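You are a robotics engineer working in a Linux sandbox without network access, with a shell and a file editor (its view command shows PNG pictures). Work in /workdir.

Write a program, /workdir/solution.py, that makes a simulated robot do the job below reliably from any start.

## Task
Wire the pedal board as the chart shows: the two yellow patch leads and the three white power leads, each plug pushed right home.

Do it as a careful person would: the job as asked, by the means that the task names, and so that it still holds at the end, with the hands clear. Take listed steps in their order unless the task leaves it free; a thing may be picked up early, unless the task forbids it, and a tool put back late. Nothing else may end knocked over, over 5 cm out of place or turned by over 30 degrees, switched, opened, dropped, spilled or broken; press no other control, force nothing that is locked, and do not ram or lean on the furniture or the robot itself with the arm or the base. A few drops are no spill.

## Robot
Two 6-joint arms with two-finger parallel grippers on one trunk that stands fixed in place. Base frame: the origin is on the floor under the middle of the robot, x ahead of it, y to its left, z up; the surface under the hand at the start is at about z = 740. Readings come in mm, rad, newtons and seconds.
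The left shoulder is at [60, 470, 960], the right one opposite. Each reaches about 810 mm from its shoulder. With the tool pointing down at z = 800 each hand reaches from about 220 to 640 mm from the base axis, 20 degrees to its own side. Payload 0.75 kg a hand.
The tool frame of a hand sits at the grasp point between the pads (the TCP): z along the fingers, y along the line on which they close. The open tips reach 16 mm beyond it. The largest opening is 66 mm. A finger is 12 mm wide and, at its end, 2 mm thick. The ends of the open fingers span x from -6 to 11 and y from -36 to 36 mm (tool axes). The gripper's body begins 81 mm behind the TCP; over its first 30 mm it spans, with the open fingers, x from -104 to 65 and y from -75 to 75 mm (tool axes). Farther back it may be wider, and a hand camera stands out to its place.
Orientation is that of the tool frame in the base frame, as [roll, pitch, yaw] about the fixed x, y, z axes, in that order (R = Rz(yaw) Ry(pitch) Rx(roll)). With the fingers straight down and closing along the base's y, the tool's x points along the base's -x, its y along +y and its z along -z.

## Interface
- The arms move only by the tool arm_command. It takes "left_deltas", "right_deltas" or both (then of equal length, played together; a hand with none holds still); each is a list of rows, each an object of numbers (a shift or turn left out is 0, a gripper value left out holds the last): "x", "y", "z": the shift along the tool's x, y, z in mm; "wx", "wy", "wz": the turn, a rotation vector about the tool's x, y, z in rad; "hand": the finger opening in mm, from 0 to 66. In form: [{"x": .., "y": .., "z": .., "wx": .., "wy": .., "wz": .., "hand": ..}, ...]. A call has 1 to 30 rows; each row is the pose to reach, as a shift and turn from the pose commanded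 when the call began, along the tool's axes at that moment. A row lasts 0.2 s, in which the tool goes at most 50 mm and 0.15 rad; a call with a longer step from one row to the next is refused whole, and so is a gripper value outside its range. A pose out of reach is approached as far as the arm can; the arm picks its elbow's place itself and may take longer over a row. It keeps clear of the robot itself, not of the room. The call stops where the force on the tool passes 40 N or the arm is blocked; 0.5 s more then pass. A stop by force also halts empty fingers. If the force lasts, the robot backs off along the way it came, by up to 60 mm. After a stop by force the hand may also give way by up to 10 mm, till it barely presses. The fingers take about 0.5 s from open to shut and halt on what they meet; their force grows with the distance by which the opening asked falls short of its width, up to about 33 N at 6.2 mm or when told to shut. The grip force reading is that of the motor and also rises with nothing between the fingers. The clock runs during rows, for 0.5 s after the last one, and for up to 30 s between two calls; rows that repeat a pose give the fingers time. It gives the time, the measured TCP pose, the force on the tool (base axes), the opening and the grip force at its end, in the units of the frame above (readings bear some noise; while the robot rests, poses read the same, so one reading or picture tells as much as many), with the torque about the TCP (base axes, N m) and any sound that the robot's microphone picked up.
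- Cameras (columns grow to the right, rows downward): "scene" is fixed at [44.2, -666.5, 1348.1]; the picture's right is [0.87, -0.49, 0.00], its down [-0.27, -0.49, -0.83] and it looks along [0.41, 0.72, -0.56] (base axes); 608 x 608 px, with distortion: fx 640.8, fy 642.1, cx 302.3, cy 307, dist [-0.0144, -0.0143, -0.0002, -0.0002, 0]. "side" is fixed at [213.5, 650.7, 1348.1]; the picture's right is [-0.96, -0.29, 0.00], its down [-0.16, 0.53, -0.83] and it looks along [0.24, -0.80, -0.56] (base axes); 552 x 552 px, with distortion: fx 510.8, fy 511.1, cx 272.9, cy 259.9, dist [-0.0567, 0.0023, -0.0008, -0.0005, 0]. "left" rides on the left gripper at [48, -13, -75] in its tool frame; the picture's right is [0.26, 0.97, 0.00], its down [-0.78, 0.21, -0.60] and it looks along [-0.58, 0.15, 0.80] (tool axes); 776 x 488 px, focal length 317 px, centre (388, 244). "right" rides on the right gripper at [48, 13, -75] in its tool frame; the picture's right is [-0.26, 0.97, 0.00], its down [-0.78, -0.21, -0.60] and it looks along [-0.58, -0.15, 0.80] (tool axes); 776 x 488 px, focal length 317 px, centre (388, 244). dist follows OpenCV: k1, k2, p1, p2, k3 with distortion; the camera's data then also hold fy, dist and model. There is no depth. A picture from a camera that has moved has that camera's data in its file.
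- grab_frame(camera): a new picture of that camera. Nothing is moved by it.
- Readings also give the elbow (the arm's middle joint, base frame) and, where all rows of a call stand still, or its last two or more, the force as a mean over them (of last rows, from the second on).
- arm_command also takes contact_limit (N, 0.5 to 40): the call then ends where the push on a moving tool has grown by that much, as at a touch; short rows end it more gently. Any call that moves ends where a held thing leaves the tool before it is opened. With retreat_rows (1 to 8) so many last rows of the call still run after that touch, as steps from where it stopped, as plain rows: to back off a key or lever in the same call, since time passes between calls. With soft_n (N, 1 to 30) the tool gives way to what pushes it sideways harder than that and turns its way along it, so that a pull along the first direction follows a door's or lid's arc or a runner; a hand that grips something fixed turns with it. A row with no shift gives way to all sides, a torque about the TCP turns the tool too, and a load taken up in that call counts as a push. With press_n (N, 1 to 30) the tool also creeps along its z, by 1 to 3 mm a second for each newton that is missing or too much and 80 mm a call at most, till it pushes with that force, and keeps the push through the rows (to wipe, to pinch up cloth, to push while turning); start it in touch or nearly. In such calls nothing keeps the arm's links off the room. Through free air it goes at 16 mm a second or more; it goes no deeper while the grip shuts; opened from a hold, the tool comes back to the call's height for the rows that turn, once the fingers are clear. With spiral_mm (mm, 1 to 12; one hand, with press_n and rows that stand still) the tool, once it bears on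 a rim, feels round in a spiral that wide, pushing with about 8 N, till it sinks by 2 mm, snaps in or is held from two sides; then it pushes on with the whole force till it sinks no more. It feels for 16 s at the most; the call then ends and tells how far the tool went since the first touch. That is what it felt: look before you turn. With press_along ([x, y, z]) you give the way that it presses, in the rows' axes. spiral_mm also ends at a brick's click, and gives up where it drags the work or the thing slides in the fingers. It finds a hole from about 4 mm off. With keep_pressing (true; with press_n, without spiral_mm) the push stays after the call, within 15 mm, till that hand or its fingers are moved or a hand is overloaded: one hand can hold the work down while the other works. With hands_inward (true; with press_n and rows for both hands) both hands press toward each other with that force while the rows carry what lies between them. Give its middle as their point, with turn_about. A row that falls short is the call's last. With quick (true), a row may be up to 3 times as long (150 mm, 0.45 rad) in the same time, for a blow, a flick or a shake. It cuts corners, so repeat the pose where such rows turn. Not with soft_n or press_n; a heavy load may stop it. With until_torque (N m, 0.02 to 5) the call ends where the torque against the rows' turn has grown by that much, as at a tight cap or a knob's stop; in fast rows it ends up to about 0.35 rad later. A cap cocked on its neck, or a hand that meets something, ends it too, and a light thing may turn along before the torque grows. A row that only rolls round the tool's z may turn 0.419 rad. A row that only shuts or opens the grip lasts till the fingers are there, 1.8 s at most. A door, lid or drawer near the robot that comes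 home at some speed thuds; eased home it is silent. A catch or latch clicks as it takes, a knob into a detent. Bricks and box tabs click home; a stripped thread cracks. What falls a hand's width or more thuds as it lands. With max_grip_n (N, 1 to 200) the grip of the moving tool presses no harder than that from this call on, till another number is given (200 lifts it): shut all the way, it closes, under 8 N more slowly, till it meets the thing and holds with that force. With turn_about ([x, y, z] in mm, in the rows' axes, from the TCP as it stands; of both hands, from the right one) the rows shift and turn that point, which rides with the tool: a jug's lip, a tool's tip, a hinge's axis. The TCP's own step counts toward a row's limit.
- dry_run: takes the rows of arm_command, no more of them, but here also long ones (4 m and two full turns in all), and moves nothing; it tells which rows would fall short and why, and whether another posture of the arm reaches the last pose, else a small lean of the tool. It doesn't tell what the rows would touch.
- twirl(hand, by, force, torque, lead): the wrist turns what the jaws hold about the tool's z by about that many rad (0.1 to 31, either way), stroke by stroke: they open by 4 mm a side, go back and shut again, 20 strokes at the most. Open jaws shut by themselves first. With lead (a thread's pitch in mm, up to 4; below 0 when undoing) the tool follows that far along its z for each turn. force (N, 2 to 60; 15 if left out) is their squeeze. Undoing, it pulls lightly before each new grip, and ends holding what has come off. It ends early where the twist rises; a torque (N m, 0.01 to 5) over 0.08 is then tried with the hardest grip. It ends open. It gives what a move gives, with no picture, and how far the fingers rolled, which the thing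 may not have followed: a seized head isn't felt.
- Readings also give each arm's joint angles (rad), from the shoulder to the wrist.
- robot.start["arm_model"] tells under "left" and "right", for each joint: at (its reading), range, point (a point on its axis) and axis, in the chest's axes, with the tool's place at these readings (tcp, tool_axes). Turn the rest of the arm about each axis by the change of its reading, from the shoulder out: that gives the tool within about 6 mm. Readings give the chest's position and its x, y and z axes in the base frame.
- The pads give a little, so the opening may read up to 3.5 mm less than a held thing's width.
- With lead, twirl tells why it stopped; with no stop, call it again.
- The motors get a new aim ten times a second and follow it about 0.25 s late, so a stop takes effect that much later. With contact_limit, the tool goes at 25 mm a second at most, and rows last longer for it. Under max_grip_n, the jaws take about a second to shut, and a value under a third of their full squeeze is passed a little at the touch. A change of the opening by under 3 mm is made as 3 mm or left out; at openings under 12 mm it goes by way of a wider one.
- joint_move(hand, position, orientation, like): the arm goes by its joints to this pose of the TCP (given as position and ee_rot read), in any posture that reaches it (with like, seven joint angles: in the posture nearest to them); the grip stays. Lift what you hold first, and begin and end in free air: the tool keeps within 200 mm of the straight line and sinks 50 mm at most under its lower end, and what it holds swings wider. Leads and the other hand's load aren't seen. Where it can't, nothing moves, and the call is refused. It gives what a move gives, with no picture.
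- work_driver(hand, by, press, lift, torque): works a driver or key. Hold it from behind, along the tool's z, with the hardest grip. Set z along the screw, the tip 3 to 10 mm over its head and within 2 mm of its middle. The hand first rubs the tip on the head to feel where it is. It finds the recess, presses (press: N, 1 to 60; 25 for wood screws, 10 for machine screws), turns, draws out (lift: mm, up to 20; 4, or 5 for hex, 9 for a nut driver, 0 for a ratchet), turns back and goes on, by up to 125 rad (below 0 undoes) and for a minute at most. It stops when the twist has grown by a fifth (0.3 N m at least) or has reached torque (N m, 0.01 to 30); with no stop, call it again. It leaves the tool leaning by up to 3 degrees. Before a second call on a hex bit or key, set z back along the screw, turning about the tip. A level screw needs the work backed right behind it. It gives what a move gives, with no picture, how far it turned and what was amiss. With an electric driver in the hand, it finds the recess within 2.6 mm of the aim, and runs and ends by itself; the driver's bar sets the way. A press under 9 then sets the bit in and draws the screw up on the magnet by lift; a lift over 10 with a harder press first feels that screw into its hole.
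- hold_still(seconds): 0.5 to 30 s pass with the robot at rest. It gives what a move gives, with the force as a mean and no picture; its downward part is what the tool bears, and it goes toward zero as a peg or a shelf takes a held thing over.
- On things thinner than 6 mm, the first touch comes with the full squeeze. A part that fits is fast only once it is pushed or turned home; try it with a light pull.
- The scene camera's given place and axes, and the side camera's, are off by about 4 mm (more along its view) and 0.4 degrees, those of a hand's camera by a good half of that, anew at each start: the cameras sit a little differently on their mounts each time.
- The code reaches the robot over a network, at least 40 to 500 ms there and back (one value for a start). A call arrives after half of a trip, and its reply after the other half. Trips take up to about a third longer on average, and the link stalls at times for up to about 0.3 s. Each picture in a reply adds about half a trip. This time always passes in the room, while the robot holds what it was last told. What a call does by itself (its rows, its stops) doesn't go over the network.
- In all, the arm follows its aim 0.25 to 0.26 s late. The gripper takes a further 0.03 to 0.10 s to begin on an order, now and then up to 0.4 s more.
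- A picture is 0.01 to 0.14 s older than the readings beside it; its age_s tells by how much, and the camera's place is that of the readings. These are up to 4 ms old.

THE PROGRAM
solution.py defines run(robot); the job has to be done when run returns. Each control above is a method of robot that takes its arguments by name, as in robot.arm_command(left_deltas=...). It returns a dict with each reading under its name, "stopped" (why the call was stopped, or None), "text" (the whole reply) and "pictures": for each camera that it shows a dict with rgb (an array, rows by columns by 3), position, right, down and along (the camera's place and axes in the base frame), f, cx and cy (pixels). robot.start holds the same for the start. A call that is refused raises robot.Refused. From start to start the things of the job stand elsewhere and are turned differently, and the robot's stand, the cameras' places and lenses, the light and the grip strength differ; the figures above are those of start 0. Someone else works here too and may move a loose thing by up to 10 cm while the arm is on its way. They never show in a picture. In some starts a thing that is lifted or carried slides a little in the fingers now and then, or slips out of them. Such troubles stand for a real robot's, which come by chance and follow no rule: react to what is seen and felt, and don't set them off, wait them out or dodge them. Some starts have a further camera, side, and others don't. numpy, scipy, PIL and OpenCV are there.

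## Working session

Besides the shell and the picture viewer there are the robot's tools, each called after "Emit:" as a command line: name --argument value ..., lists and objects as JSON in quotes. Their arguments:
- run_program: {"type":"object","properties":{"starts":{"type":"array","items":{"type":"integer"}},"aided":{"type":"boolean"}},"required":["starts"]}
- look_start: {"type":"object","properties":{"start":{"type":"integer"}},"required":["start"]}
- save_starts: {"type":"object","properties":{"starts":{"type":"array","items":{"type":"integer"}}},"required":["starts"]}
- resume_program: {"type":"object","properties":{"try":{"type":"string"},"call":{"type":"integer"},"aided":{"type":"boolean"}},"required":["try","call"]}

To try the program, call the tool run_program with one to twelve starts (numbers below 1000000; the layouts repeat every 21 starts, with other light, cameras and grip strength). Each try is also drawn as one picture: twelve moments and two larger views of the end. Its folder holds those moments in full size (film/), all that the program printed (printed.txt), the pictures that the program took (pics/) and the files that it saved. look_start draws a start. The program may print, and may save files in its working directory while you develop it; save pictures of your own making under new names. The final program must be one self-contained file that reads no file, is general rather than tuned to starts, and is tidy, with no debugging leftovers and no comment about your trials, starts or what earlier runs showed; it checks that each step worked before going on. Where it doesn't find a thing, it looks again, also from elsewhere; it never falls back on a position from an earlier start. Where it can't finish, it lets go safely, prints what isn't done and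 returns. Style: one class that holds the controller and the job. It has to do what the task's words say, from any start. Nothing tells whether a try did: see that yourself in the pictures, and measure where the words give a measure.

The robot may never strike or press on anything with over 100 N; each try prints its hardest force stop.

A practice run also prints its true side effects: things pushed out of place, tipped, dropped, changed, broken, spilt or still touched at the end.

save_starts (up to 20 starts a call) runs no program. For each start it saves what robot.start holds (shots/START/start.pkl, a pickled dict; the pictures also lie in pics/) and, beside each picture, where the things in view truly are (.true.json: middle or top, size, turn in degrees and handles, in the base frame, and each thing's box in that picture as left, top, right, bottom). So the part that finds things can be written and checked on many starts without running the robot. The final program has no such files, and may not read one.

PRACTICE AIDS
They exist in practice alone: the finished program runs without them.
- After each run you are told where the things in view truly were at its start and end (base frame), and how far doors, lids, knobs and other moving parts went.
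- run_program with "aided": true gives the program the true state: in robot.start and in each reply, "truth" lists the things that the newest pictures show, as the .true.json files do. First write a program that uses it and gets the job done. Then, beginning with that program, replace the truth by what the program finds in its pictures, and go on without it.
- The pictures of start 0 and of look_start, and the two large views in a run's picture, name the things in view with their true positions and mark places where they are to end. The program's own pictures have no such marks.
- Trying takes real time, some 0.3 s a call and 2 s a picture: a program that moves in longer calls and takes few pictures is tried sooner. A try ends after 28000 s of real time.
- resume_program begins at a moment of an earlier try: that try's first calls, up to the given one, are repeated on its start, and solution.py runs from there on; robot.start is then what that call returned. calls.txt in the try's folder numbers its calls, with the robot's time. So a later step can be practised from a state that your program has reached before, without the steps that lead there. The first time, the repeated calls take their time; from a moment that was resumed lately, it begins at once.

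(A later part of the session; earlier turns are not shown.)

```bash
cd /workdir; ls; wc -l job.py dev.py e*.py; cat job.py
```

```text
a4.py
a5.py
a6.py
a7.py
a8.py
dev.py
e1.py
e2.py
e3.py
e4.py
e5.py
e6.py
e7.py
gn.py
job.py
kin.py
lay.py
mont.py
old
pics
rp.py
runs
shots
solution.py
start0
t1.py
tmp
trk.py
  486 job.py
   50 dev.py
   38 e1.py
   24 e2.py
   26 e3.py
   37 e4.py
   36 e5.py
   19 e6.py
   16 e7.py
  732 total
"""Wires the pedal board: finds the leads with the hand cameras and pushes every plug home."""
from types import SimpleNamespace

import cv2
import numpy as np
from numpy.linalg import inv, norm
from scipy.spatial.transform import Rotation

HANDS = ('left', 'right')
JOINTS = [0, 1, 3, 4, 5, 6]
EX, EY, EZ = np.eye(3)

# Board frame: origin in the middle of the row of sockets, x into the board, y left, z up (mm).
TOP, TABLE = 24.6, -46.0
BOXES = {'FUZZ': (195, 38.5, (200, 45, 40), ('IN', '9 V', 'OUT')),
         'POWER': (65, 58, (50, 50, 52), ('9 V', '12 V', '18 V')),
         'CHORUS': (-65, 65, (60, 150, 70), ('IN', '18 V', 'OUT')),
         'DELAY': (-195, 51, (45, 90, 185), ('IN', '12 V', 'OUT'))}
LABELS = {'IN': (11.5, 1.23, .1), '9 V': (18.3, 1.23, -.2), 'OUT': (26.1, 1.045, .4),
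          '12 V': (25.3, 1.045, .2), '18 V': (25.3, 1.045, .2)}
SCALE = 3.0

# Plug frame: origin in the middle of the body's front face, x toward the tip.
BODY = {'white': 27.2, 'yellow': 26.8}
ROUNDING = 1.1
RADIUS = {'white': 5.5, 'yellow': 7.0}
TIP = {'white': 9.0, 'yellow': 30.0}

# Layout of the estimated state: board pose, then for each arm the lasting and the passing
# errors of its joint readings and the error of its camera mount.
BOARD = np.arange(4)
LASTING = {'left': np.arange(4, 10), 'right': np.arange(22, 28)}
PASSING = {h: i + 6 for h, i in LASTING.items()}
MOUNT = {h: i + 12 for h, i in LASTING.items()}


def frame(turn=np.eye(3), place=(0, 0, 0)):
    pose = np.eye(4)
    pose[:3, :3], pose[:3, 3] = turn, place
    return pose


def rot(vector):
    return cv2.Rodrigues(np.asarray(vector, float))[0]


def twist(start, end):
    """Shift and rotation vector from one pose to another, in the axes that both are given in."""
    return np.r_[end[:3, 3] - start[:3, 3], Rotation.from_matrix(end[:3, :3] @ start[:3, :3].T).as_rotvec()]


def moved(pose, step):
    return frame(rot(step[3:]) @ pose[:3, :3], pose[:3, 3] + step[:3])


def unit(vectors):
    return vectors / (norm(vectors, axis=-1, keepdims=True) + 1e-9)


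class Unfinished(Exception):
    pass


class PedalBoardWirer:
    def __init__(self, robot):
        self.robot = robot
        self.reading = robot.start
        self.chest = frame(place=robot.start['chest position'])
        self.landmarks = self.draw_landmarks()
        self.state = np.zeros(40)
        spread = np.r_[300, 300, 5, .3, np.tile(np.r_[[.02] * 3, [.04] * 3, [.001] * 6, [2] * 3, [.005] * 3], 2)]
        self.cov = np.diag(spread ** 2)
        self.board_known = False
        self.arms = {}
        for hand in HANDS:
            model = {k: np.array(v, float) for k, v in robot.start['arm_model'][hand].items()}
            self.arms[hand] = arm = SimpleNamespace(
                axes=unit(model['axis'][JOINTS]), points=model['point'][JOINTS], zero=model['at'][JOINTS],
                limits=model['range'][JOINTS].T,
                tool=frame(Rotation.from_matrix(model['tool_axes'].T).as_matrix(), model['tcp']),
                lag=np.array([[-2.5, -20, -5, -5, -3, -5], [2.5, 6, 7, 5, 3, 5]]) / 1000)
            arm.command = self.read_pose(hand)
            arm.aim = self.joints(hand)
            arm.mount = inv(arm.command) @ self.given_pose(robot.start['pictures'][hand])

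    # ---------------------------------------------------------------- kinematics

    def joints(self, hand):
        return np.array(self.reading[hand + '_joint angles'])[JOINTS]

    def read_pose(self, hand):
        turn = Rotation.from_euler('xyz', self.reading[hand + '_ee_rot']).as_matrix()
        return frame(turn, self.reading[hand + '_position'])

    @staticmethod
    def given_pose(picture):
        axes = np.array([picture['right'], picture['down'], picture['along']]).T
        return frame(Rotation.from_matrix(axes).as_matrix(), picture['position'])

    def chain(self, hand, q):
        """Tool pose and Jacobian in the base frame."""
        arm, pose, axes, points = self.arms[hand], self.chest, [], []
        for axis, point, angle in zip(arm.axes, arm.points, q - arm.zero):
            axes.append(pose[:3, :3] @ axis)
            points.append(pose[:3, :3] @ point + pose[:3, 3])
            turn = rot(axis * angle)
            pose = pose @ frame(turn, point - turn @ point)
        pose = pose @ arm.tool
        return pose, np.c_[np.cross(axes, pose[:3, 3] - np.array(points)), axes].T

    def inverse(self, hand, pose, q):
        weight = np.r_[1, 1, 1, 200, 200, 200]
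        for _ in range(30):
            here, jac = self.chain(hand, q)
            miss, jac = twist(here, pose) * weight, jac * weight[:, None]
            if norm(miss) < .03:
                break
            step = np.linalg.solve(jac.T @ jac + 30 * np.eye(6), jac.T @ miss)
            q = np.clip(q + step / max(1, abs(step).max() / .4), *self.arms[hand].limits)
        return q, norm(miss)

    def board(self, state=None):
        state = self.state if state is None else state
        return frame(rot(state[3] * EZ), state[:3] + [530, 40, 786])

    def tool(self, hand, state=None):
        """Best estimate of the true tool pose in the board frame."""
        state = self.state if state is None else state
        q = self.joints(hand) + state[LASTING[hand]] + state[PASSING[hand]]
        return inv(self.board(state)) @ self.chain(hand, q)[0]

    def mount(self, hand, state=None):
        return moved(self.arms[hand].mount, (self.state if state is None else state)[MOUNT[hand]])

    def camera(self, hand, state=None):
        return self.tool(hand, state) @ self.mount(hand, state)

    @staticmethod
    def posed(place, tilt, yaw=0., roll=0.):
        """Tool pose with the fingers leaning forward by tilt from straight down (rad)."""
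        return frame(rot(yaw * EZ) @ rot(roll * EX) @ rot(-tilt * EY) @ np.diag([-1., 1, -1]), place)

    # ---------------------------------------------------------------- motion

    def play(self, hand, poses, opening=None, **options):
        """Command these poses of the base frame, a row each."""
        arm = self.arms[hand]
        for first in range(0, len(poses), 30):
            rows = []
            for pose in poses[first:first + 30]:
                step = twist(np.eye(4), inv(arm.command) @ pose)
                rows.append(dict(zip(('x', 'y', 'z', 'wx', 'wy', 'wz'), map(float, step))))
                if opening is not None:
                    rows[-1]['hand'] = float(opening)
            before = self.joints(hand)
            self.reading = self.robot.arm_command(**{hand + '_deltas': rows}, **options)
            self.age(hand, abs(self.joints(hand) - before))
            arm.command = pose
            if self.reading['stopped']:
                arm.command, arm.aim = self.read_pose(hand), self.joints(hand)
                return False
        return True

    def age(self, hand, travel):
        """Widen the estimate after a move."""
        lasting, passing = LASTING[hand], PASSING[hand]
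        keep = np.exp(-travel / .05) * .9
        self.state[passing] *= keep
        self.cov[passing] *= keep[:, None]
        self.cov[:, passing] *= keep
        self.cov[passing, passing] += .001 ** 2 * (1 - keep ** 2)
        self.cov[lasting, lasting] += .002 ** 2 * travel

    def go(self, hand, *goals, opening=None, stride=25., rest=1):
        """Move the true tool in straight lines through these poses of the board frame."""
        arm = self.arms[hand]
        error = self.state[LASTING[hand]] + self.state[PASSING[hand]]
        q = held = start = self.joints(hand)
        here, poses, aim, way = self.tool(hand), [], arm.aim, np.zeros(6)
        for goal in goals:
            step = twist(here, goal)
            count = int(max(norm(step[:3]) / stride, norm(step[3:]) / min(.1, stride / 200))) + 1
            for k in range(1, count + 1):
                q = self.inverse(hand, self.board() @ moved(here, step * k / count), q + error)[0] - error
                due = abs(q - held) > .0012
                way = np.where(due, np.sign(q - held), way)
                held = np.where(due, q, held)
                aim = np.where(way != 0, q + np.where(way > 0, arm.lag[1], arm.lag[0]), aim)
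                poses.append(self.chain(hand, aim)[0])
            here = goal
        arm.aim = aim
        if not self.play(hand, poses + poses[-1:] * rest, opening):
            return False
        lag = self.inverse(hand, arm.command, self.joints(hand))[0] - self.joints(hand)
        for j in np.flatnonzero((abs(self.joints(hand) - start) > .004) & (way != 0)):
            side = int(way[j] > 0)
            arm.lag[side, j] += .4 * np.clip(lag[j] - arm.lag[side, j], -.008, .008)
        return True

    def grip(self, hand, opening, rows=2):
        self.play(hand, [self.arms[hand].command] * rows, opening)
        return self.reading[hand + '_grip_width']

    # ---------------------------------------------------------------- estimation

    @staticmethod
    def project(camera, points, lens=np.array([317.2, 387.5, 243.5])):
        seen = (points - camera[:3, 3]) @ camera[:3, :3]
        return lens[0] * seen[..., :2] / np.maximum(seen[..., 2:], 1) + lens[1:]

    @staticmethod
    def refine(misses, prior, cov, guess, free, sigma, gate):
        """Robust iterated Kalman update; misses(x) has a row (px) for each measured point."""
        x, info = guess.copy(), inv(cov)
        for k in range(9):
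            miss = misses(x)
            if k % 3 == 0:
                jac = np.zeros(miss.shape + x.shape)
                for i in free:
                    jac[..., i] = (misses(x + 1e-5 * np.eye(len(x))[i]) - miss) / 1e-5
            weight = 1 / (sigma * (1 + (norm(miss, axis=1) / max(.8, gate * .6 ** k)) ** 2)) ** 2
            weighted = (jac * weight[:, None, None]).reshape(-1, len(x)).T
            normal = weighted @ jac.reshape(-1, len(x)) + info
            x = x - np.linalg.solve(normal, weighted @ miss.ravel() + info @ (x - prior))
        cov = inv(normal)
        return x, (cov + cov.T) / 2, norm(misses(x), axis=1)

    # ---------------------------------------------------------------- seeing the board

    @staticmethod
    def draw_word(text, width, height, stroke):
        parts = []
        for letter in text:
            glyph = np.zeros((120, 140), np.uint8)
            cv2.putText(glyph, letter, (15, 100), cv2.FONT_HERSHEY_SIMPLEX, 3.2, 255, stroke, cv2.LINE_AA)
            if letter == '1':
                cv2.line(glyph, (33, 98), (68, 98), 255, stroke - 2)
            x, y, w, h = cv2.boundingRect(glyph)
            parts.append(cv2.resize(glyph[y:y + h, x:x + w], (w, 80)) if w else np.zeros((80, 20), np.uint8))
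            parts.append(np.zeros((80, 9), np.uint8))
        size = round(width * SCALE), round(height * SCALE)
        word = cv2.resize(np.hstack(parts[:-1]), size, interpolation=cv2.INTER_AREA)
        return np.pad(word, int(2 * SCALE)).astype(np.float32)

    @staticmethod
    def draw_socket(jack, on_colour):
        size = int(19 * SCALE)
        y, x = (np.mgrid[:size * 4, :size * 4] + .5) / 4 / SCALE - size / SCALE / 2
        r = np.hypot(x, y)
        if jack:
            face = (np.maximum(abs(y), abs(y) / 2 + abs(x) * .866) < 6.85) * (r > 3.7) - .1 * (r < 3.7)
        else:
            face = (abs(r - 3.65) < .35) - .1 * on_colour * (r < 6.2)
        return cv2.resize(face.astype(np.float32) * 255, (size, size), interpolation=cv2.INTER_AREA)

    def draw_landmarks(self):
        """The print on the boxes as (middle, direction of the print's down, picture)."""
        marks = []
        for name, (middle, width, _, labels) in BOXES.items():
            marks.append((np.array([36.3, middle - .3, TOP]), -EX, self.draw_word(name, width, 20.8, 25)))
            for k, label in enumerate(labels):
                y, (width, grown, shift) = middle + 40 - 40 * k, LABELS[label]
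                on_top = self.draw_word(label, width * grown, 8.7 * grown + .4, 12)
                marks += [(np.array([10.7, y - shift, TOP]), -EX, on_top),
                          (np.array([0, y - shift, 15.8]), -EZ, self.draw_word(label, width, 8.7, 12)),
                          (y * EY, -EZ, self.draw_socket('V' not in label, name != 'POWER'))]
        return marks

    @staticmethod
    def rectify(image, camera, middle, right, down, size, scale, lens=np.array([317.2, 387.5, 243.5])):
        """Square-on view of a patch of a plane, at scale px a mm."""
        matrix = np.array([[lens[0], 0, lens[1]], [0, lens[0], lens[2]], [0, 0, 1]])
        corner = middle - (right * (size[0] - 1) + down * (size[1] - 1)) / 2 / scale
        warp = matrix @ camera[:3, :3].T @ np.c_[right / scale, down / scale, corner - camera[:3, 3]]
        return cv2.warpPerspective(image, warp, size, flags=cv2.INTER_LINEAR | cv2.WARP_INVERSE_MAP)

    @staticmethod
    def peak(before, at, after):
        return np.clip((before - after) / 2 / np.minimum(before - 2 * at + after, -1e-9), -1, 1)

    def match_landmarks(self, grey, camera, reach):
        """Rows of x, y, z, column, row for the landmarks found within reach (mm) of their expected place."""
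        found, pad = [], int(reach * SCALE)
        for middle, down, template in self.landmarks:
            h, w = template.shape
            half = np.array([[1, 1], [1, -1], [-1, 1], [-1, -1]]) * [w / SCALE / 2 - 1, h / SCALE / 2 - 1]
            corners = self.project(camera, middle + half @ np.array([EY, down]))
            sight = camera[:3, 3] - middle
            facing = np.cross(EY, down) @ unit(sight)
            if facing < .2 or (corners < 0).any() or (corners >= grey.shape[::-1]).any():
                continue
            patch = self.rectify(grey, camera, middle, -EY, down, (w + 2 * pad, h + 2 * pad), SCALE)
            blur = .7 * norm(sight) / 317.2 * SCALE
            soft = cv2.GaussianBlur(template, (0, 0), blur, sigmaY=blur / max(facing, .3))
            score = cv2.matchTemplate(patch, soft, cv2.TM_CCOEFF_NORMED)
            _, best, _, (x, y) = cv2.minMaxLoc(score)
            if best > .6 and 0 < x < 2 * pad and 0 < y < 2 * pad and patch[y:y + h, x:x + w].std() > 3:
                dx, dy = x + self.peak(*score[y, x - 1:x + 2]) - pad, y + self.peak(*score[y - 1:y + 2, x]) - pad
                found.append(np.r_[middle, self.project(camera, middle + (dy * down - dx * EY) / SCALE)])
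        return np.array(found)

    def track(self, hand, rgb, reaches, guess):
        """Fit the state to the print on the boxes; gives the number of good matches, state and covariance."""
        grey, free = rgb.min(2).astype(np.float32), np.r_[BOARD, LASTING[hand], PASSING[hand], MOUNT[hand]]
        for reach in reaches:
            found = self.match_landmarks(grey, self.camera(hand, guess), reach)
            if len(found) < 3:
                return 0, self.state, self.cov
            guess, cov, miss = self.refine(lambda x: self.project(self.camera(hand, x), found[:, :3]) - found[:, 3:],
                                           self.state, self.cov, guess, free, .35, 3 * reach)
        return int((miss < 1).sum()), guess, cov

    def draw_box(self, name, scale):
        middle, _, colour, _ = BOXES[name]
        top = np.full((int(62 * SCALE), int(130 * SCALE), 3), 45, np.float32)
        top[:, int(7 * SCALE):int(123 * SCALE)] = colour
        for place, _, word in self.landmarks:
            if place[2] == TOP and abs(place[1] - middle) < 60:
                h, w = word.shape
                row, column = int((62 - place[0]) * SCALE - h / 2), int((middle - place[1] + 65) * SCALE - w / 2)
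                patch = top[row:row + h, column:column + w]
                patch += (235 - patch) * word[..., None] / 255
        small = cv2.resize(top, None, fx=scale / SCALE, fy=scale / SCALE, interpolation=cv2.INTER_AREA)
        return cv2.GaussianBlur(small, (0, 0), 1)

    def search_board(self, hand, rgb):
        """Look for the tops of the boxes anywhere on the table and track the likeliest places."""
        scale, size, middle, places = .5, (500, 200), np.array([570, 0, 786 + TOP]), []
        camera, image = self.board() @ self.camera(hand), cv2.GaussianBlur(rgb, (0, 0), 1).astype(np.float32)
        boxes = {name: self.draw_box(name, scale) for name in BOXES}
        for yaw in np.radians(np.arange(-20, 21, 5)):
            turn = rot(yaw * EZ)
            view = self.rectify(image, camera, middle, -turn @ EY, -turn @ EX, size, scale)
            for name, box in boxes.items():
                _, score, _, (x, y) = cv2.minMaxLoc(cv2.matchTemplate(view, box, cv2.TM_CCOEFF_NORMED))
                offset = np.array([y + (box.shape[0] - size[1]) / 2, x + (box.shape[1] - size[0]) / 2, 0]) / scale
                origin = middle - turn @ (offset + [31, BOXES[name][0], TOP])
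                places.append((score, np.r_[origin - [530, 40, 786], yaw, self.state[4:]]))
        best = 0, self.state, self.cov
        for _, guess in sorted(places, key=lambda place: -place[0])[:5]:
            best = max(best, self.track(hand, rgb, (10, 6, 3, 2), guess), key=lambda fit: fit[0])
            if best[0] >= 14:
                break
        return best

    def look(self, hand, reach=5, search=False):
        """Take a picture and let the board in it correct the estimate."""
        rgb = self.robot.grab_frame(camera=hand)['pictures'][hand]['rgb']
        count, state, cov = self.search_board(hand, rgb) if search else self.track(hand, rgb, (reach, 2), self.state)
        self.matches = count
        if count >= (8 if search else 3):
            self.state, self.cov = state, cov
        return rgb

    # ---------------------------------------------------------------- seeing fingers and plugs

    def find_edges(self, image, points, normals, reach, floor):
        """For each point, the nearby place along its normal where the image falls most steeply."""
        steps = np.arange(-reach - 1, reach + 1.01, .5)
        where = (points[:, None] + normals[:, None] * steps[:, None]).astype(np.float32)
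        values = cv2.remap(image, where[..., 0], where[..., 1], cv2.INTER_LINEAR, borderMode=cv2.BORDER_REPLICATE)
        fall, steps = values[:, :-2] - values[:, 2:], steps[1:-1]
        k = np.argmax((fall * np.exp(-.5 * (steps / reach) ** 2))[:, 1:-1], 1) + 1
        before, at, after = (fall[np.arange(len(k)), k + d] for d in (-1, 0, 1))
        return points + normals * (steps[k] + .5 * self.peak(before, at, after))[:, None], at > floor

    def fit_outline(self, outline, image, floor, prior, cov, free, reaches, sigma):
        """Fit outline(x), image points and their outward normals, to the edges of a bright thing."""
        x, spread, good = prior, cov, np.zeros(1, bool)
        for reach in reaches:
            points, normals = outline(x)
            edges, good = self.find_edges(image, points, normals, reach, floor)
            if good.sum() < 8:
                return prior, cov, 0.
            x, spread, miss = self.refine(lambda y: ((outline(y)[0] - edges) * normals).sum(1, keepdims=True)[good],
                                          prior, cov, x, free, sigma, 2 * reach)
        return x, spread, (miss < .9).sum() / len(good)

    def fit_fingers(self, hand, rgb):
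        """Correct the camera's mount by the outline of the fingertips."""
        corners = np.array([[-11.3, 2.6, -12], [-1.5, 0, 16], [8.3, 0, 16], [8.3, 2.6, 16], [12.4, 10.9, -4]])
        corners[:, 1] += .505 * self.reading[hand + '_grip_width']
        edges = [(corners[a] * [1, side, 1], (corners[a + 1] - corners[a]) * [1, side, 1], side, t)
                 for side in (-1, 1) for a in (0, 1, 3) for t in np.linspace(.1, .9, 8 if a == 1 else 14)]
        start, along, side, t = map(np.array, zip(*edges))
        points = start + along * t[:, None]

        def outline(x):
            camera = self.mount(hand, x)
            seen = self.project(camera, points)
            tangent = unit(self.project(camera, points + .01 * along) - seen)
            return seen, tangent[:, ::-1] * [1, -1] * side[:, None]

        image = cv2.GaussianBlur(-np.sqrt(rgb.max(2).astype(np.float32)), (0, 0), .8)
        state, cov, share = self.fit_outline(outline, image, .4, self.state, self.cov, MOUNT[hand],
                                             (16, 16, 10, 5, 3, 2), 1.5)
        if share > .5:
            self.state, self.cov = state, cov
        return share

    @staticmethod
    def plug_colour(rgb, kind):
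        """Picture that is bright where the colour is that of such a plug."""
        red, green, blue = cv2.split(rgb.astype(np.float32))
        warm = np.minimum(red, green)
        return cv2.GaussianBlur(np.minimum(warm, blue) if kind == 'white' else warm - blue, (0, 0), .6)

    def plug_outline(self, camera, kind, front, axis, grown=0.):
        """Image points round a plug's body and their outward normals; front and axis may be stacks."""
        front, axis = front[..., None, :], axis[..., None, :]
        radius = RADIUS[kind] - ROUNDING
        across = unit(np.cross(axis, camera[:3, 3] - front))
        near = np.cross(across, axis)
        s = np.linspace(0, BODY[kind], 14)[1:-1, None]
        angle = np.radians([12, 24, 36, 48, 132, 144, 156, 168])[:, None]
        parts = [(front - s * axis + side * radius * across, axis + 0 * s) for side in (-1, 1)]
        for end, angles in ((1, np.r_[angle, np.radians([[66], [82], [98], [114]])]), (-1, angle)):
            middle = front - axis * (ROUNDING if end > 0 else BODY[kind] - ROUNDING)
            bulge = -near * np.sign(((camera[:3, 3] - middle) * axis).sum(-1, keepdims=True) * end)
            parts.append((middle + radius * (np.cos(angles) * across + np.sin(angles) * bulge),
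                          np.cos(angles) * bulge - np.sin(angles) * across))
        points, along = (np.concatenate(part, -2) for part in zip(*parts))
        seen = self.project(camera, points)
        normals = unit(self.project(camera, points + .01 * along) - seen)[..., ::-1] * [1, -1]
        outward = ((seen - self.project(camera, front - BODY[kind] / 2 * axis)) * normals).sum(-1, keepdims=True)
        normals *= np.sign(outward)
        local = (points - camera[:3, 3]) @ camera[:3, :3]
        slant = np.hypot(1, (normals * local[..., :2] / local[..., 2:]).sum(-1, keepdims=True))
        return seen + normals * (ROUNDING + grown) * 317.2 / local[..., 2:] * slant, normals

    @staticmethod
    def heading(yaw, pitch=0.):
        return np.stack([np.cos(yaw) * np.cos(pitch), np.sin(yaw) * np.cos(pitch), np.sin(pitch) + 0 * yaw], -1)

    def fit_plug(self, camera, image, kind, guess, spread, reaches):
        """Fit x, y, z, yaw and pitch of a plug; gives them and the share of the outline that was seen."""
        prior = np.r_[guess, 0.]

        def outline(x):
            seen, normals = self.plug_outline(camera, kind, x[:3], self.heading(x[3], x[4]))
            return seen + normals * x[5], normals

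        x, _, share = self.fit_outline(outline, image, 10, prior, np.diag(np.r_[spread, .3] ** 2), range(6),
                                       reaches, .5)
        return x[:5], share

    def find_plugs(self, hand, rgb, kind):
        """Plugs of this kind that lie on the table before the board."""
        camera, image, level = self.camera(hand), self.plug_colour(rgb, kind), TABLE + RADIUS[kind]
        middle, size = np.array([-185, 0, level]), (900, 350)
        view = self.rectify(image, camera, middle, -EY, -EX, size, 1.)
        view = cv2.morphologyEx(view, cv2.MORPH_TOPHAT, np.ones((29, 29), np.uint8))
        thick = cv2.erode(view, cv2.getStructuringElement(cv2.MORPH_ELLIPSE, (7, 7)))
        thick = cv2.GaussianBlur(thick, (0, 0), 3)
        rows, columns = np.nonzero((thick > 12) & (thick == cv2.dilate(thick, np.ones((11, 11), np.uint8))))
        plugs = []
        for k in np.argsort(-thick[rows, columns])[:24]:
            centre = middle + [(size[1] - 1) / 2 - rows[k], (size[0] - 1) / 2 - columns[k], 0]
            yaw, slide = (a.ravel() for a in np.meshgrid(np.radians(np.arange(0, 360, 8)), np.arange(4, 24, 3.)))
            axis = self.heading(yaw)
            front = centre + axis * slide[:, None]

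            def mean(points):
                where = points.astype(np.float32)
                return cv2.remap(image, where[..., 0], where[..., 1], cv2.INTER_LINEAR).mean(1)

            def on_axis(first, last):
                return self.project(camera, front[:, None] + axis[:, None] * np.linspace(first, last, 8)[:, None])

            inside, outside = (mean(self.plug_outline(camera, kind, front, axis, grown)[0]) for grown in (-2, 2.5))
            score = inside - outside + .3 * (mean(on_axis(-30, -47)) - mean(on_axis(4, 21)))
            best = np.argmax(score)
            if inside[best] - outside[best] < 20:
                continue
            pose, share = self.fit_plug(camera, image, kind, np.r_[front[best], yaw[best], 0],
                                        [3, 3, .3, .15, .01], (4, 2))
            if share > .55:
                plugs.append(SimpleNamespace(kind=kind, pose=pose, share=share, score=score[best]))
        kept = []
        for plug in sorted(plugs, key=lambda plug: -plug.score * plug.share):
            if all(norm(self.plug_middle(plug.pose) - self.plug_middle(other.pose)) > 10 for other in kept):
                kept.append(plug)
        return kept

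    def plug_middle(self, pose):
        return pose[:3] - 13 * self.heading(pose[3], pose[4])
```

```bash
cd /workdir; cat dev.py; echo ------; cat e1.py; echo ------; cat e5.py; echo -----; cat e6.py; echo ----; cat e7.py; echo -----; cat rp.py; echo ----; cat a8.py
```

```text
# ======================= development harness =======================
import pickle, time, os, traceback
np.set_printoptions(linewidth=200, suppress=True, precision=1)
class Proxy:
    def __init__(self, robot):
        self.r = robot; self.start = robot.start; self.Refused = robot.Refused; self.log = []; self.n = 0
    def __getattr__(self, name):
        def call(**kw):
            out = getattr(self.r, name)(**kw); self.n += 1
            self.log.append((self.n, name, kw, {k: v for k, v in out.items() if k != 'pictures'}))
            if out.get('stopped'): print('  STOP', self.n, out['stopped'])
            if 'sound' in out.get('text', '') or 'click' in out.get('text', ''): print('  SOUND', self.n, [l for l in out['text'].split('\n') if 'sound' in l or 'click' in l])
            return out
        return call
class Dev(PedalBoardWirer):
    def look(self, hand, *a, **k):
        before = self.tool(hand)
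        rgb = super().look(hand, *a, **k); self.rgb = rgb
        d = twist(before, self.tool(hand))
        print(f'  look {self.robot.n} {hand} m={self.matches} tcp', self.tool(hand)[:3, 3], 'corr', d[:3], d[3:] * 1000, 'board', self.state[:3], round(self.state[3] * 1000, 1))
        self.robot.log[-1][3]['est'] = dict(hand=hand, camera=self.camera(hand), tool=self.tool(hand), state=self.state.copy(), mount=self.mount(hand), width=self.reading[hand + '_grip_width'])
        return rgb
    def fit_plug(self, camera, image, kind, guess, spread, reaches, *a, **k):
        out = super().fit_plug(camera, image, kind, guess, spread, reaches, *a, **k); pose, share = out[:2]
        if reaches[0] > 4:
            uv, n = self.plug_outline(camera, kind, pose[:3], self.heading(pose[3], pose[4]))
            c = np.int32(np.clip(uv.mean(0), [110, 110], [665, 377]))
            I = cv2.resize(self.rgb[c[1] - 110:c[1] + 110, c[0] - 110:c[0] + 110, ::-1], None, fx=3, fy=3, interpolation=cv2.INTER_CUBIC)
            for u in (uv - c + 110.5) * 3 - .5: cv2.circle(I, np.int32(u * 16), 20, (0, 0, 255), -1, cv2.LINE_AA, 4)
            I = np.ascontiguousarray(I[::-1, ::-1]); cv2.putText(I, f'{self.robot.n} {share:.2f}', (5, 25), 0, .9, (0, 255, 0), 2)
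            cv2.imwrite(f'fit{self.robot.n:03d}.jpg', I)
            print('   fit', kind, pose[:3], np.degrees(pose[3:]), round(share, 2))
        return out
    def save(self, name):
        d = {k: v for k, v in self.__dict__.items() if k not in ('robot', 'rgb')}
        pickle.dump(d, open(f'ck_{name}.pkl', 'wb')); print('CHECKPOINT', name, 'call', self.robot.n)
    @classmethod
    def load(cls, robot, path, n):
        j = cls.__new__(cls); j.__dict__.update(pickle.load(open(path, 'rb'))); j.robot = robot; robot.n = n
        return j
    def show(self, hand, tag=''):
        r = self.reading
        print(tag, self.robot.n, 'tcp', self.tool(hand)[:3, 3], 'F', r[hand + '_contact_force'], 'w', r[hand + '_grip_width'], r[hand + '_grasp_force'], 'lag', (self.inverse(hand, self.arms[hand].command, self.joints(hand))[0] - self.joints(hand)) * 1000)
def run(robot):
    p = Proxy(robot); t = time.time()
    try: experiment(p)
    except Exception: traceback.print_exc(); print(traceback.format_exc())
    pickle.dump(p.log, open('log.pkl', 'wb')); print('real', round(time.time() - t), 'calls', p.n)
------
def experiment(robot):
    j = Dev(robot); h = 'left'; T = np.radians(40)
    for k in HANDS: print(j.fit_fingers(k, robot.start['pictures'][k]['rgb']))
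    j.go('right', inv(j.board()) @ j.posed([330, -400, 1000], 0), stride=45)
    j.look(h, search=True)
    j.go(h, j.posed([-150, 170, 160], 0)); rgb = j.look(h, 10)
    P = [p for k in RADIUS for p in j.find_plugs(h, rgb, k) if p.share > .78 and p.score > 90]
    for p in P: print(p.kind, p.pose[:3], np.degrees(p.pose[3]).round(1), p.share, p.score)
    j.go(h, j.posed([-110, 140, 100], T / 2), opening=30); rgb = j.look(h, 10); print(j.fit_fingers(h, rgb), j.state[MOUNT[h]])
    j.go(h, j.posed([-80, 140, 50], T)); j.look(h, 10)
    p = max([p for p in P if p.kind == 'yellow'], key=lambda p: p.pose[1]); pose = p.pose
    def grasp(pose, up):
        back = 15 + 16 * np.sin(T) - 8.3 * np.cos(T)
        at = pose[:3] - back * j.heading(pose[3]); at[2] = TABLE + 16 * np.cos(T) + 8.3 * np.sin(T) + up
        return j.posed(at, T, pose[3])
    for up in (35, 18, 8, 3, .5, -2, -5):
        j.go(h, grasp(pose, up), stride=10); j.show(h, f'up {up}'); rgb = j.look(h)
        print('   miss', twist(grasp(pose, up), j.tool(h))[:3])
        pose, sh = j.fit_plug(j.camera(h), j.plug_colour(rgb, p.kind), p.kind, pose, [3, 3, 1, .1, .02], (12, 6, 3, 2))
    j.go(h, grasp(pose, 0), stride=10)
    print(j.grip(h, 0, 4)); j.show(h); rgb = j.look(h)
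    pose, sh = j.fit_plug(j.camera(h), j.plug_colour(rgb, p.kind), p.kind, pose, [2, 2, 2, .05, .1], (8, 4, 2))
    def inhand(pose): return inv(j.tool(h)) @ frame(rot(pose[3] * EZ) @ rot(-pose[4] * EY), pose[:3])
    def measure(G):
        rgb = j.look(h); W = j.tool(h) @ G
        guess = np.r_[W[:3, 3], np.arctan2(W[1, 0], W[0, 0]), np.arcsin(W[2, 0])]
        pose, sh = j.fit_plug(j.camera(h), j.plug_colour(rgb, p.kind), p.kind, guess, [2, 2, 2, .05, .1], (8, 4, 2))
        G = inhand(pose); print('   inhand', G[:3, 3], G[:3, 0] * 100); return G
    G = inhand(pose); print('   inhand', G[:3, 3], G[:3, 0] * 100)
    j.go(h, moved(j.tool(h), np.r_[0, 0, 50, 0, 0, 0]), stride=10); j.show(h); G = measure(G)
    for x in (-55, -45, -38, -35):
        j.go(h, frame(place=[x, 155, 0]) @ inv(G), stride=10); j.show(h); G = measure(G)
    j.save('pre')
    robot.grab_frame(camera='side'); robot.grab_frame(camera='scene')
    for x in range(-32, 25, 4):
        j.go(h, frame(place=[x, 155, 0]) @ inv(G), stride=10); j.show(h, f'x {x}'); measure(G)
    print(j.reading['text'])
    robot.grab_frame(camera='side'); robot.grab_frame(camera='scene')
------
def experiment(robot):
    j = Dev.load(robot, '/workdir/runs/006_start0/ck_pre.pkl', 41); h = 'left'; arm = j.arms[h]
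    j.reading = robot.start
    def inhand(pose): return inv(j.tool(h)) @ frame(rot(pose[3] * EZ) @ rot(-pose[4] * EY), pose[:3])
    def truth():
        robot.grab_frame(camera='side')
        print([(t['name'], t['centre'], t.get('yaw'), t.get('tilt')) for t in robot.log[-1][3]['truth'] if 'board' in t['name'] or 'plug' in t['name'] and t['centre'][2] > 760])
    G = inhand(np.array([-35.7, 155.2, -2, 0, 0]))
    for k in range(5):
        j.go(h, frame(place=[-33, 155, -.7]) @ inv(G), stride=5); e = (j.tool(h) @ G)[:3, 3]; print(e)
        if norm(e[1:] - [155, -.7]) < .5: break
    for x in (-28, -24, -19):
        j.go(h, frame(place=[x, 155, -.7]) @ inv(G), stride=5); j.show(h, f'x {x}')
    j.save('in')
    K = np.array([63, 400, 330, 100, 150, 30.])
    def force(F, extra):
        q = j.joints(h); T, J = j.chain(h, q); J[:3] /= 1000
        arm_ = j.board()[:3, :3] @ (j.tool(h)[:3, :3] @ G[:3, 3]) / 1000
        f = j.board()[:3, 0] * F
        tau = J.T @ np.r_[f + extra, np.cross(arm_, f)]
        lag = tau / K + [0, -.006, 0, 0, 0, 0]
        goal = j.chain(h, q + lag)[0]; d = twist(arm.command, goal)
        j.play(h, [moved(arm.command, d * min(1, k / 3)) for k in range(1, 6)])
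        j.show(h, f'F {F}')
        print('     right', j.reading['right_contact_force'], [l for l in j.reading['text'].split('\n') if not l.startswith(('left', 'right', 'chest', 't:'))])
    for F in (4, 7, 10, 13, 13, 0): force(F, [0, -.2 * F, 0])
    truth()
    for x in (-19, -21, -23, -25):
        j.go(h, frame(place=[x, 155, -.7]) @ inv(G), stride=5); j.show(h, f'x {x}')
    truth()
    for x in (-22, -19):
        j.go(h, frame(place=[x, 155, -.7]) @ inv(G), stride=5); j.show(h, f'x {x}')
    for F in (5, 10, 15, 18, 21, 24, 27, 30, 33, 15, 0):
        force(F, [0, -.3 * F, -.2 * F])
        if F in (21, 27, 33): truth()
    truth(); j.look(h)
-----
def experiment(robot):
    j = Dev.load(robot, '/workdir/runs/006_start0/ck_pre.pkl', 35); h = 'left'; arm = j.arms[h]
    N = j.posed([0, 0, 0], np.radians(40))
    def truth():
        robot.grab_frame(camera='side')
        print([(t['name'], t['centre'], t.get('yaw'), t.get('tilt')) for t in robot.log[-1][3]['truth'] if 'board' in t['name'] or 'plug' in t['name'] and t['centre'][2] > 760])
    def measure(g):
        rgb = j.look(h)
        g, sh = j.fit_plug(N @ j.mount(h), j.plug_colour(rgb, 'yellow'), 'yellow', g * [1, 0, 1, 0, 1], [3, .3, 3, .006, .1], (8, 4, 2))
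        return g, inv(N) @ frame(rot(g[3] * EZ) @ rot(-g[4] * EY), g[:3])
    g, G = measure(np.array([16, 0, -11.5, 0, 0]))
    j.go(h, frame(place=[-35, 156.5, 1]) @ inv(G), stride=5); g, G = measure(g); print((j.tool(h) @ G)[:3, 3]); truth()
    along = list(map(float, arm.command[:3, :3].T @ j.board()[:3, 0]))
    j.reading = robot.arm_command(left_deltas=[{}] * 5, press_n=14, spiral_mm=3, press_along=along)
    j.show(h); print([l for l in j.reading['text'].split('\n') if not l.startswith(('left', 'right', 'chest'))]); truth(); measure(g)
    j.reading = robot.arm_command(left_deltas=[{}] * 2); j.show(h)
    j.reading = robot.arm_command(left_deltas=[{}] * 25, press_n=14, soft_n=1, press_along=along)
    j.show(h); print([l for l in j.reading['text'].split('\n') if not l.startswith(('left', 'right', 'chest'))]); truth(); measure(g)
    j.reading = robot.arm_command(left_deltas=[{}] * 2); j.show(h)
----
def experiment(robot):
    j = Dev.load(robot, '/workdir/runs/006_start0/ck_pre.pkl', 35); h = 'left'; arm = j.arms[h]
    j.go(h, moved(j.tool(h), np.r_[-20, 0, 0, 0, 0, 0]), stride=5)
    q0 = j.inverse(h, arm.command, j.joints(h))[0]; T0 = arm.command.copy()
    def rep(tag):
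        print(tag, j.reading['t'], (j.joints(h) - q0) * 1000, twist(T0, j.read_pose(h)) * [1, 1, 1, 1e3, 1e3, 1e3])
    rep('start')
    for k in range(4): j.play(h, [T0] * 2); rep('still')
    j.reading = robot.hold_still(seconds=3); rep('hold')
    for k in range(6): j.play(h, [moved(T0, np.r_[0, 0, .05 * (k % 2), 0, 0, 0])] * 2); rep('tiny')
    for k in range(6): j.play(h, [moved(T0, np.r_[0, 0, 1., 0, 0, 0]), T0, T0]); rep('up and back')
    for k in range(6): j.play(h, [j.chain(h, q0 + [0, 0, 0, 0, 0, .004 * (k + 1)])[0]] * 2); rep('j6')
    for k in range(6): j.play(h, [j.chain(h, q0 + [0, 0, 0, .004 * (k + 1), 0, .024])[0]] * 2); rep('j4')
    for k in range(6): j.play(h, [j.chain(h, q0 + [0, 0, 0, .024, .002 * (k + 1), .024])[0]] * 2); rep('j5')
    for k in range(8): j.play(h, [j.chain(h, q0 + [0.002 * (k + 1), 0, 0, .024, .012, .024])[0]] * 2); rep('j0')
    print(robot.dry_run(left_deltas=[{'x': 1}])['text'])
-----
import pickle,glob,numpy as np,cv2,os,json
np.set_printoptions(linewidth=200,suppress=True,precision=2)
def looks(run):
    run=glob.glob(f'/workdir/runs/{run:03d}_*')[0]
    log=pickle.load(open(run+'/log.pkl','rb'));files=[f for f in sorted(glob.glob(run+'/pics/*.png'),key=lambda f:int(os.path.basename(f).split('_')[0])) if not os.path.basename(f).startswith('000')]
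    G=[l for l in log if l[1]=='grab_frame'];files=files[-len(G):]
    return {l[0]:dict(l[3].get('est',{}),file=f,truth=l[3].get('truth'),cam=l[2]['camera']) for l,f in zip(G,files)}
def rgb(l): return np.ascontiguousarray(cv2.imread(l['file'])[...,::-1])
def blank(cls,s=0):
    class R: start=pickle.load(open(f'/workdir/shots/{s}/start.pkl','rb'))
    return cls(R())
----
from rp import *
from job import *
j=blank(PedalBoardWirer);L=pickle.load(open('tmp/lay.pkl','rb'))
def wrist(h,T):
    s=np.array([60,470 if h=='left' else -470,960]);w=T[:3,3]-200*T[:3,2]-s;d=norm(w)
    if d>597: return None
    r=unit(w*[1,1,0]);el=np.arctan2(w[2],norm(w[:2]))-np.arccos((300**2+d*d-305.9**2)/600/d)
    f=r*np.cos(el)+EZ*np.sin(el);dn=r*np.sin(el)-EZ*np.cos(el);side=np.cross(EZ,r);z=T[:3,2]
    return np.arctan2(z@side,z@dn),np.arccos(z@f)
def ok(h,p,yaw,z):
    s=''
    for t in (10,20,30,40,50):
        w=wrist(h,j.posed([*p,z],np.radians(t),np.radians(yaw)))
        s+='.' if w is None else 's' if w[1]<.25 else 'f' if abs(w[0])>2.2 else str(t//10)
    return s
for s in range(21):
    B,P=L[s];R=rot(EZ*np.radians(B[2]))[:2,:2]
    print(s,np.array(B).round(),'sock',' '.join(f"{ok('left',B[:2]+R@[-15,y],B[2],796)}|{ok('right',B[:2]+R@[-15,y],B[2],796)}" for y in(195,155,105,65,25,-25,-65,-105,-155,-195)))
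    print('       plugs     ',' '.join(f"{k[0]}{ok('left',np.array(c[:2])-8*j.heading(np.radians(y))[:2],y,758)}|{ok('right',np.array(c[:2])-8*j.heading(np.radians(y))[:2],y,758)}" for k,c,y in P))
```

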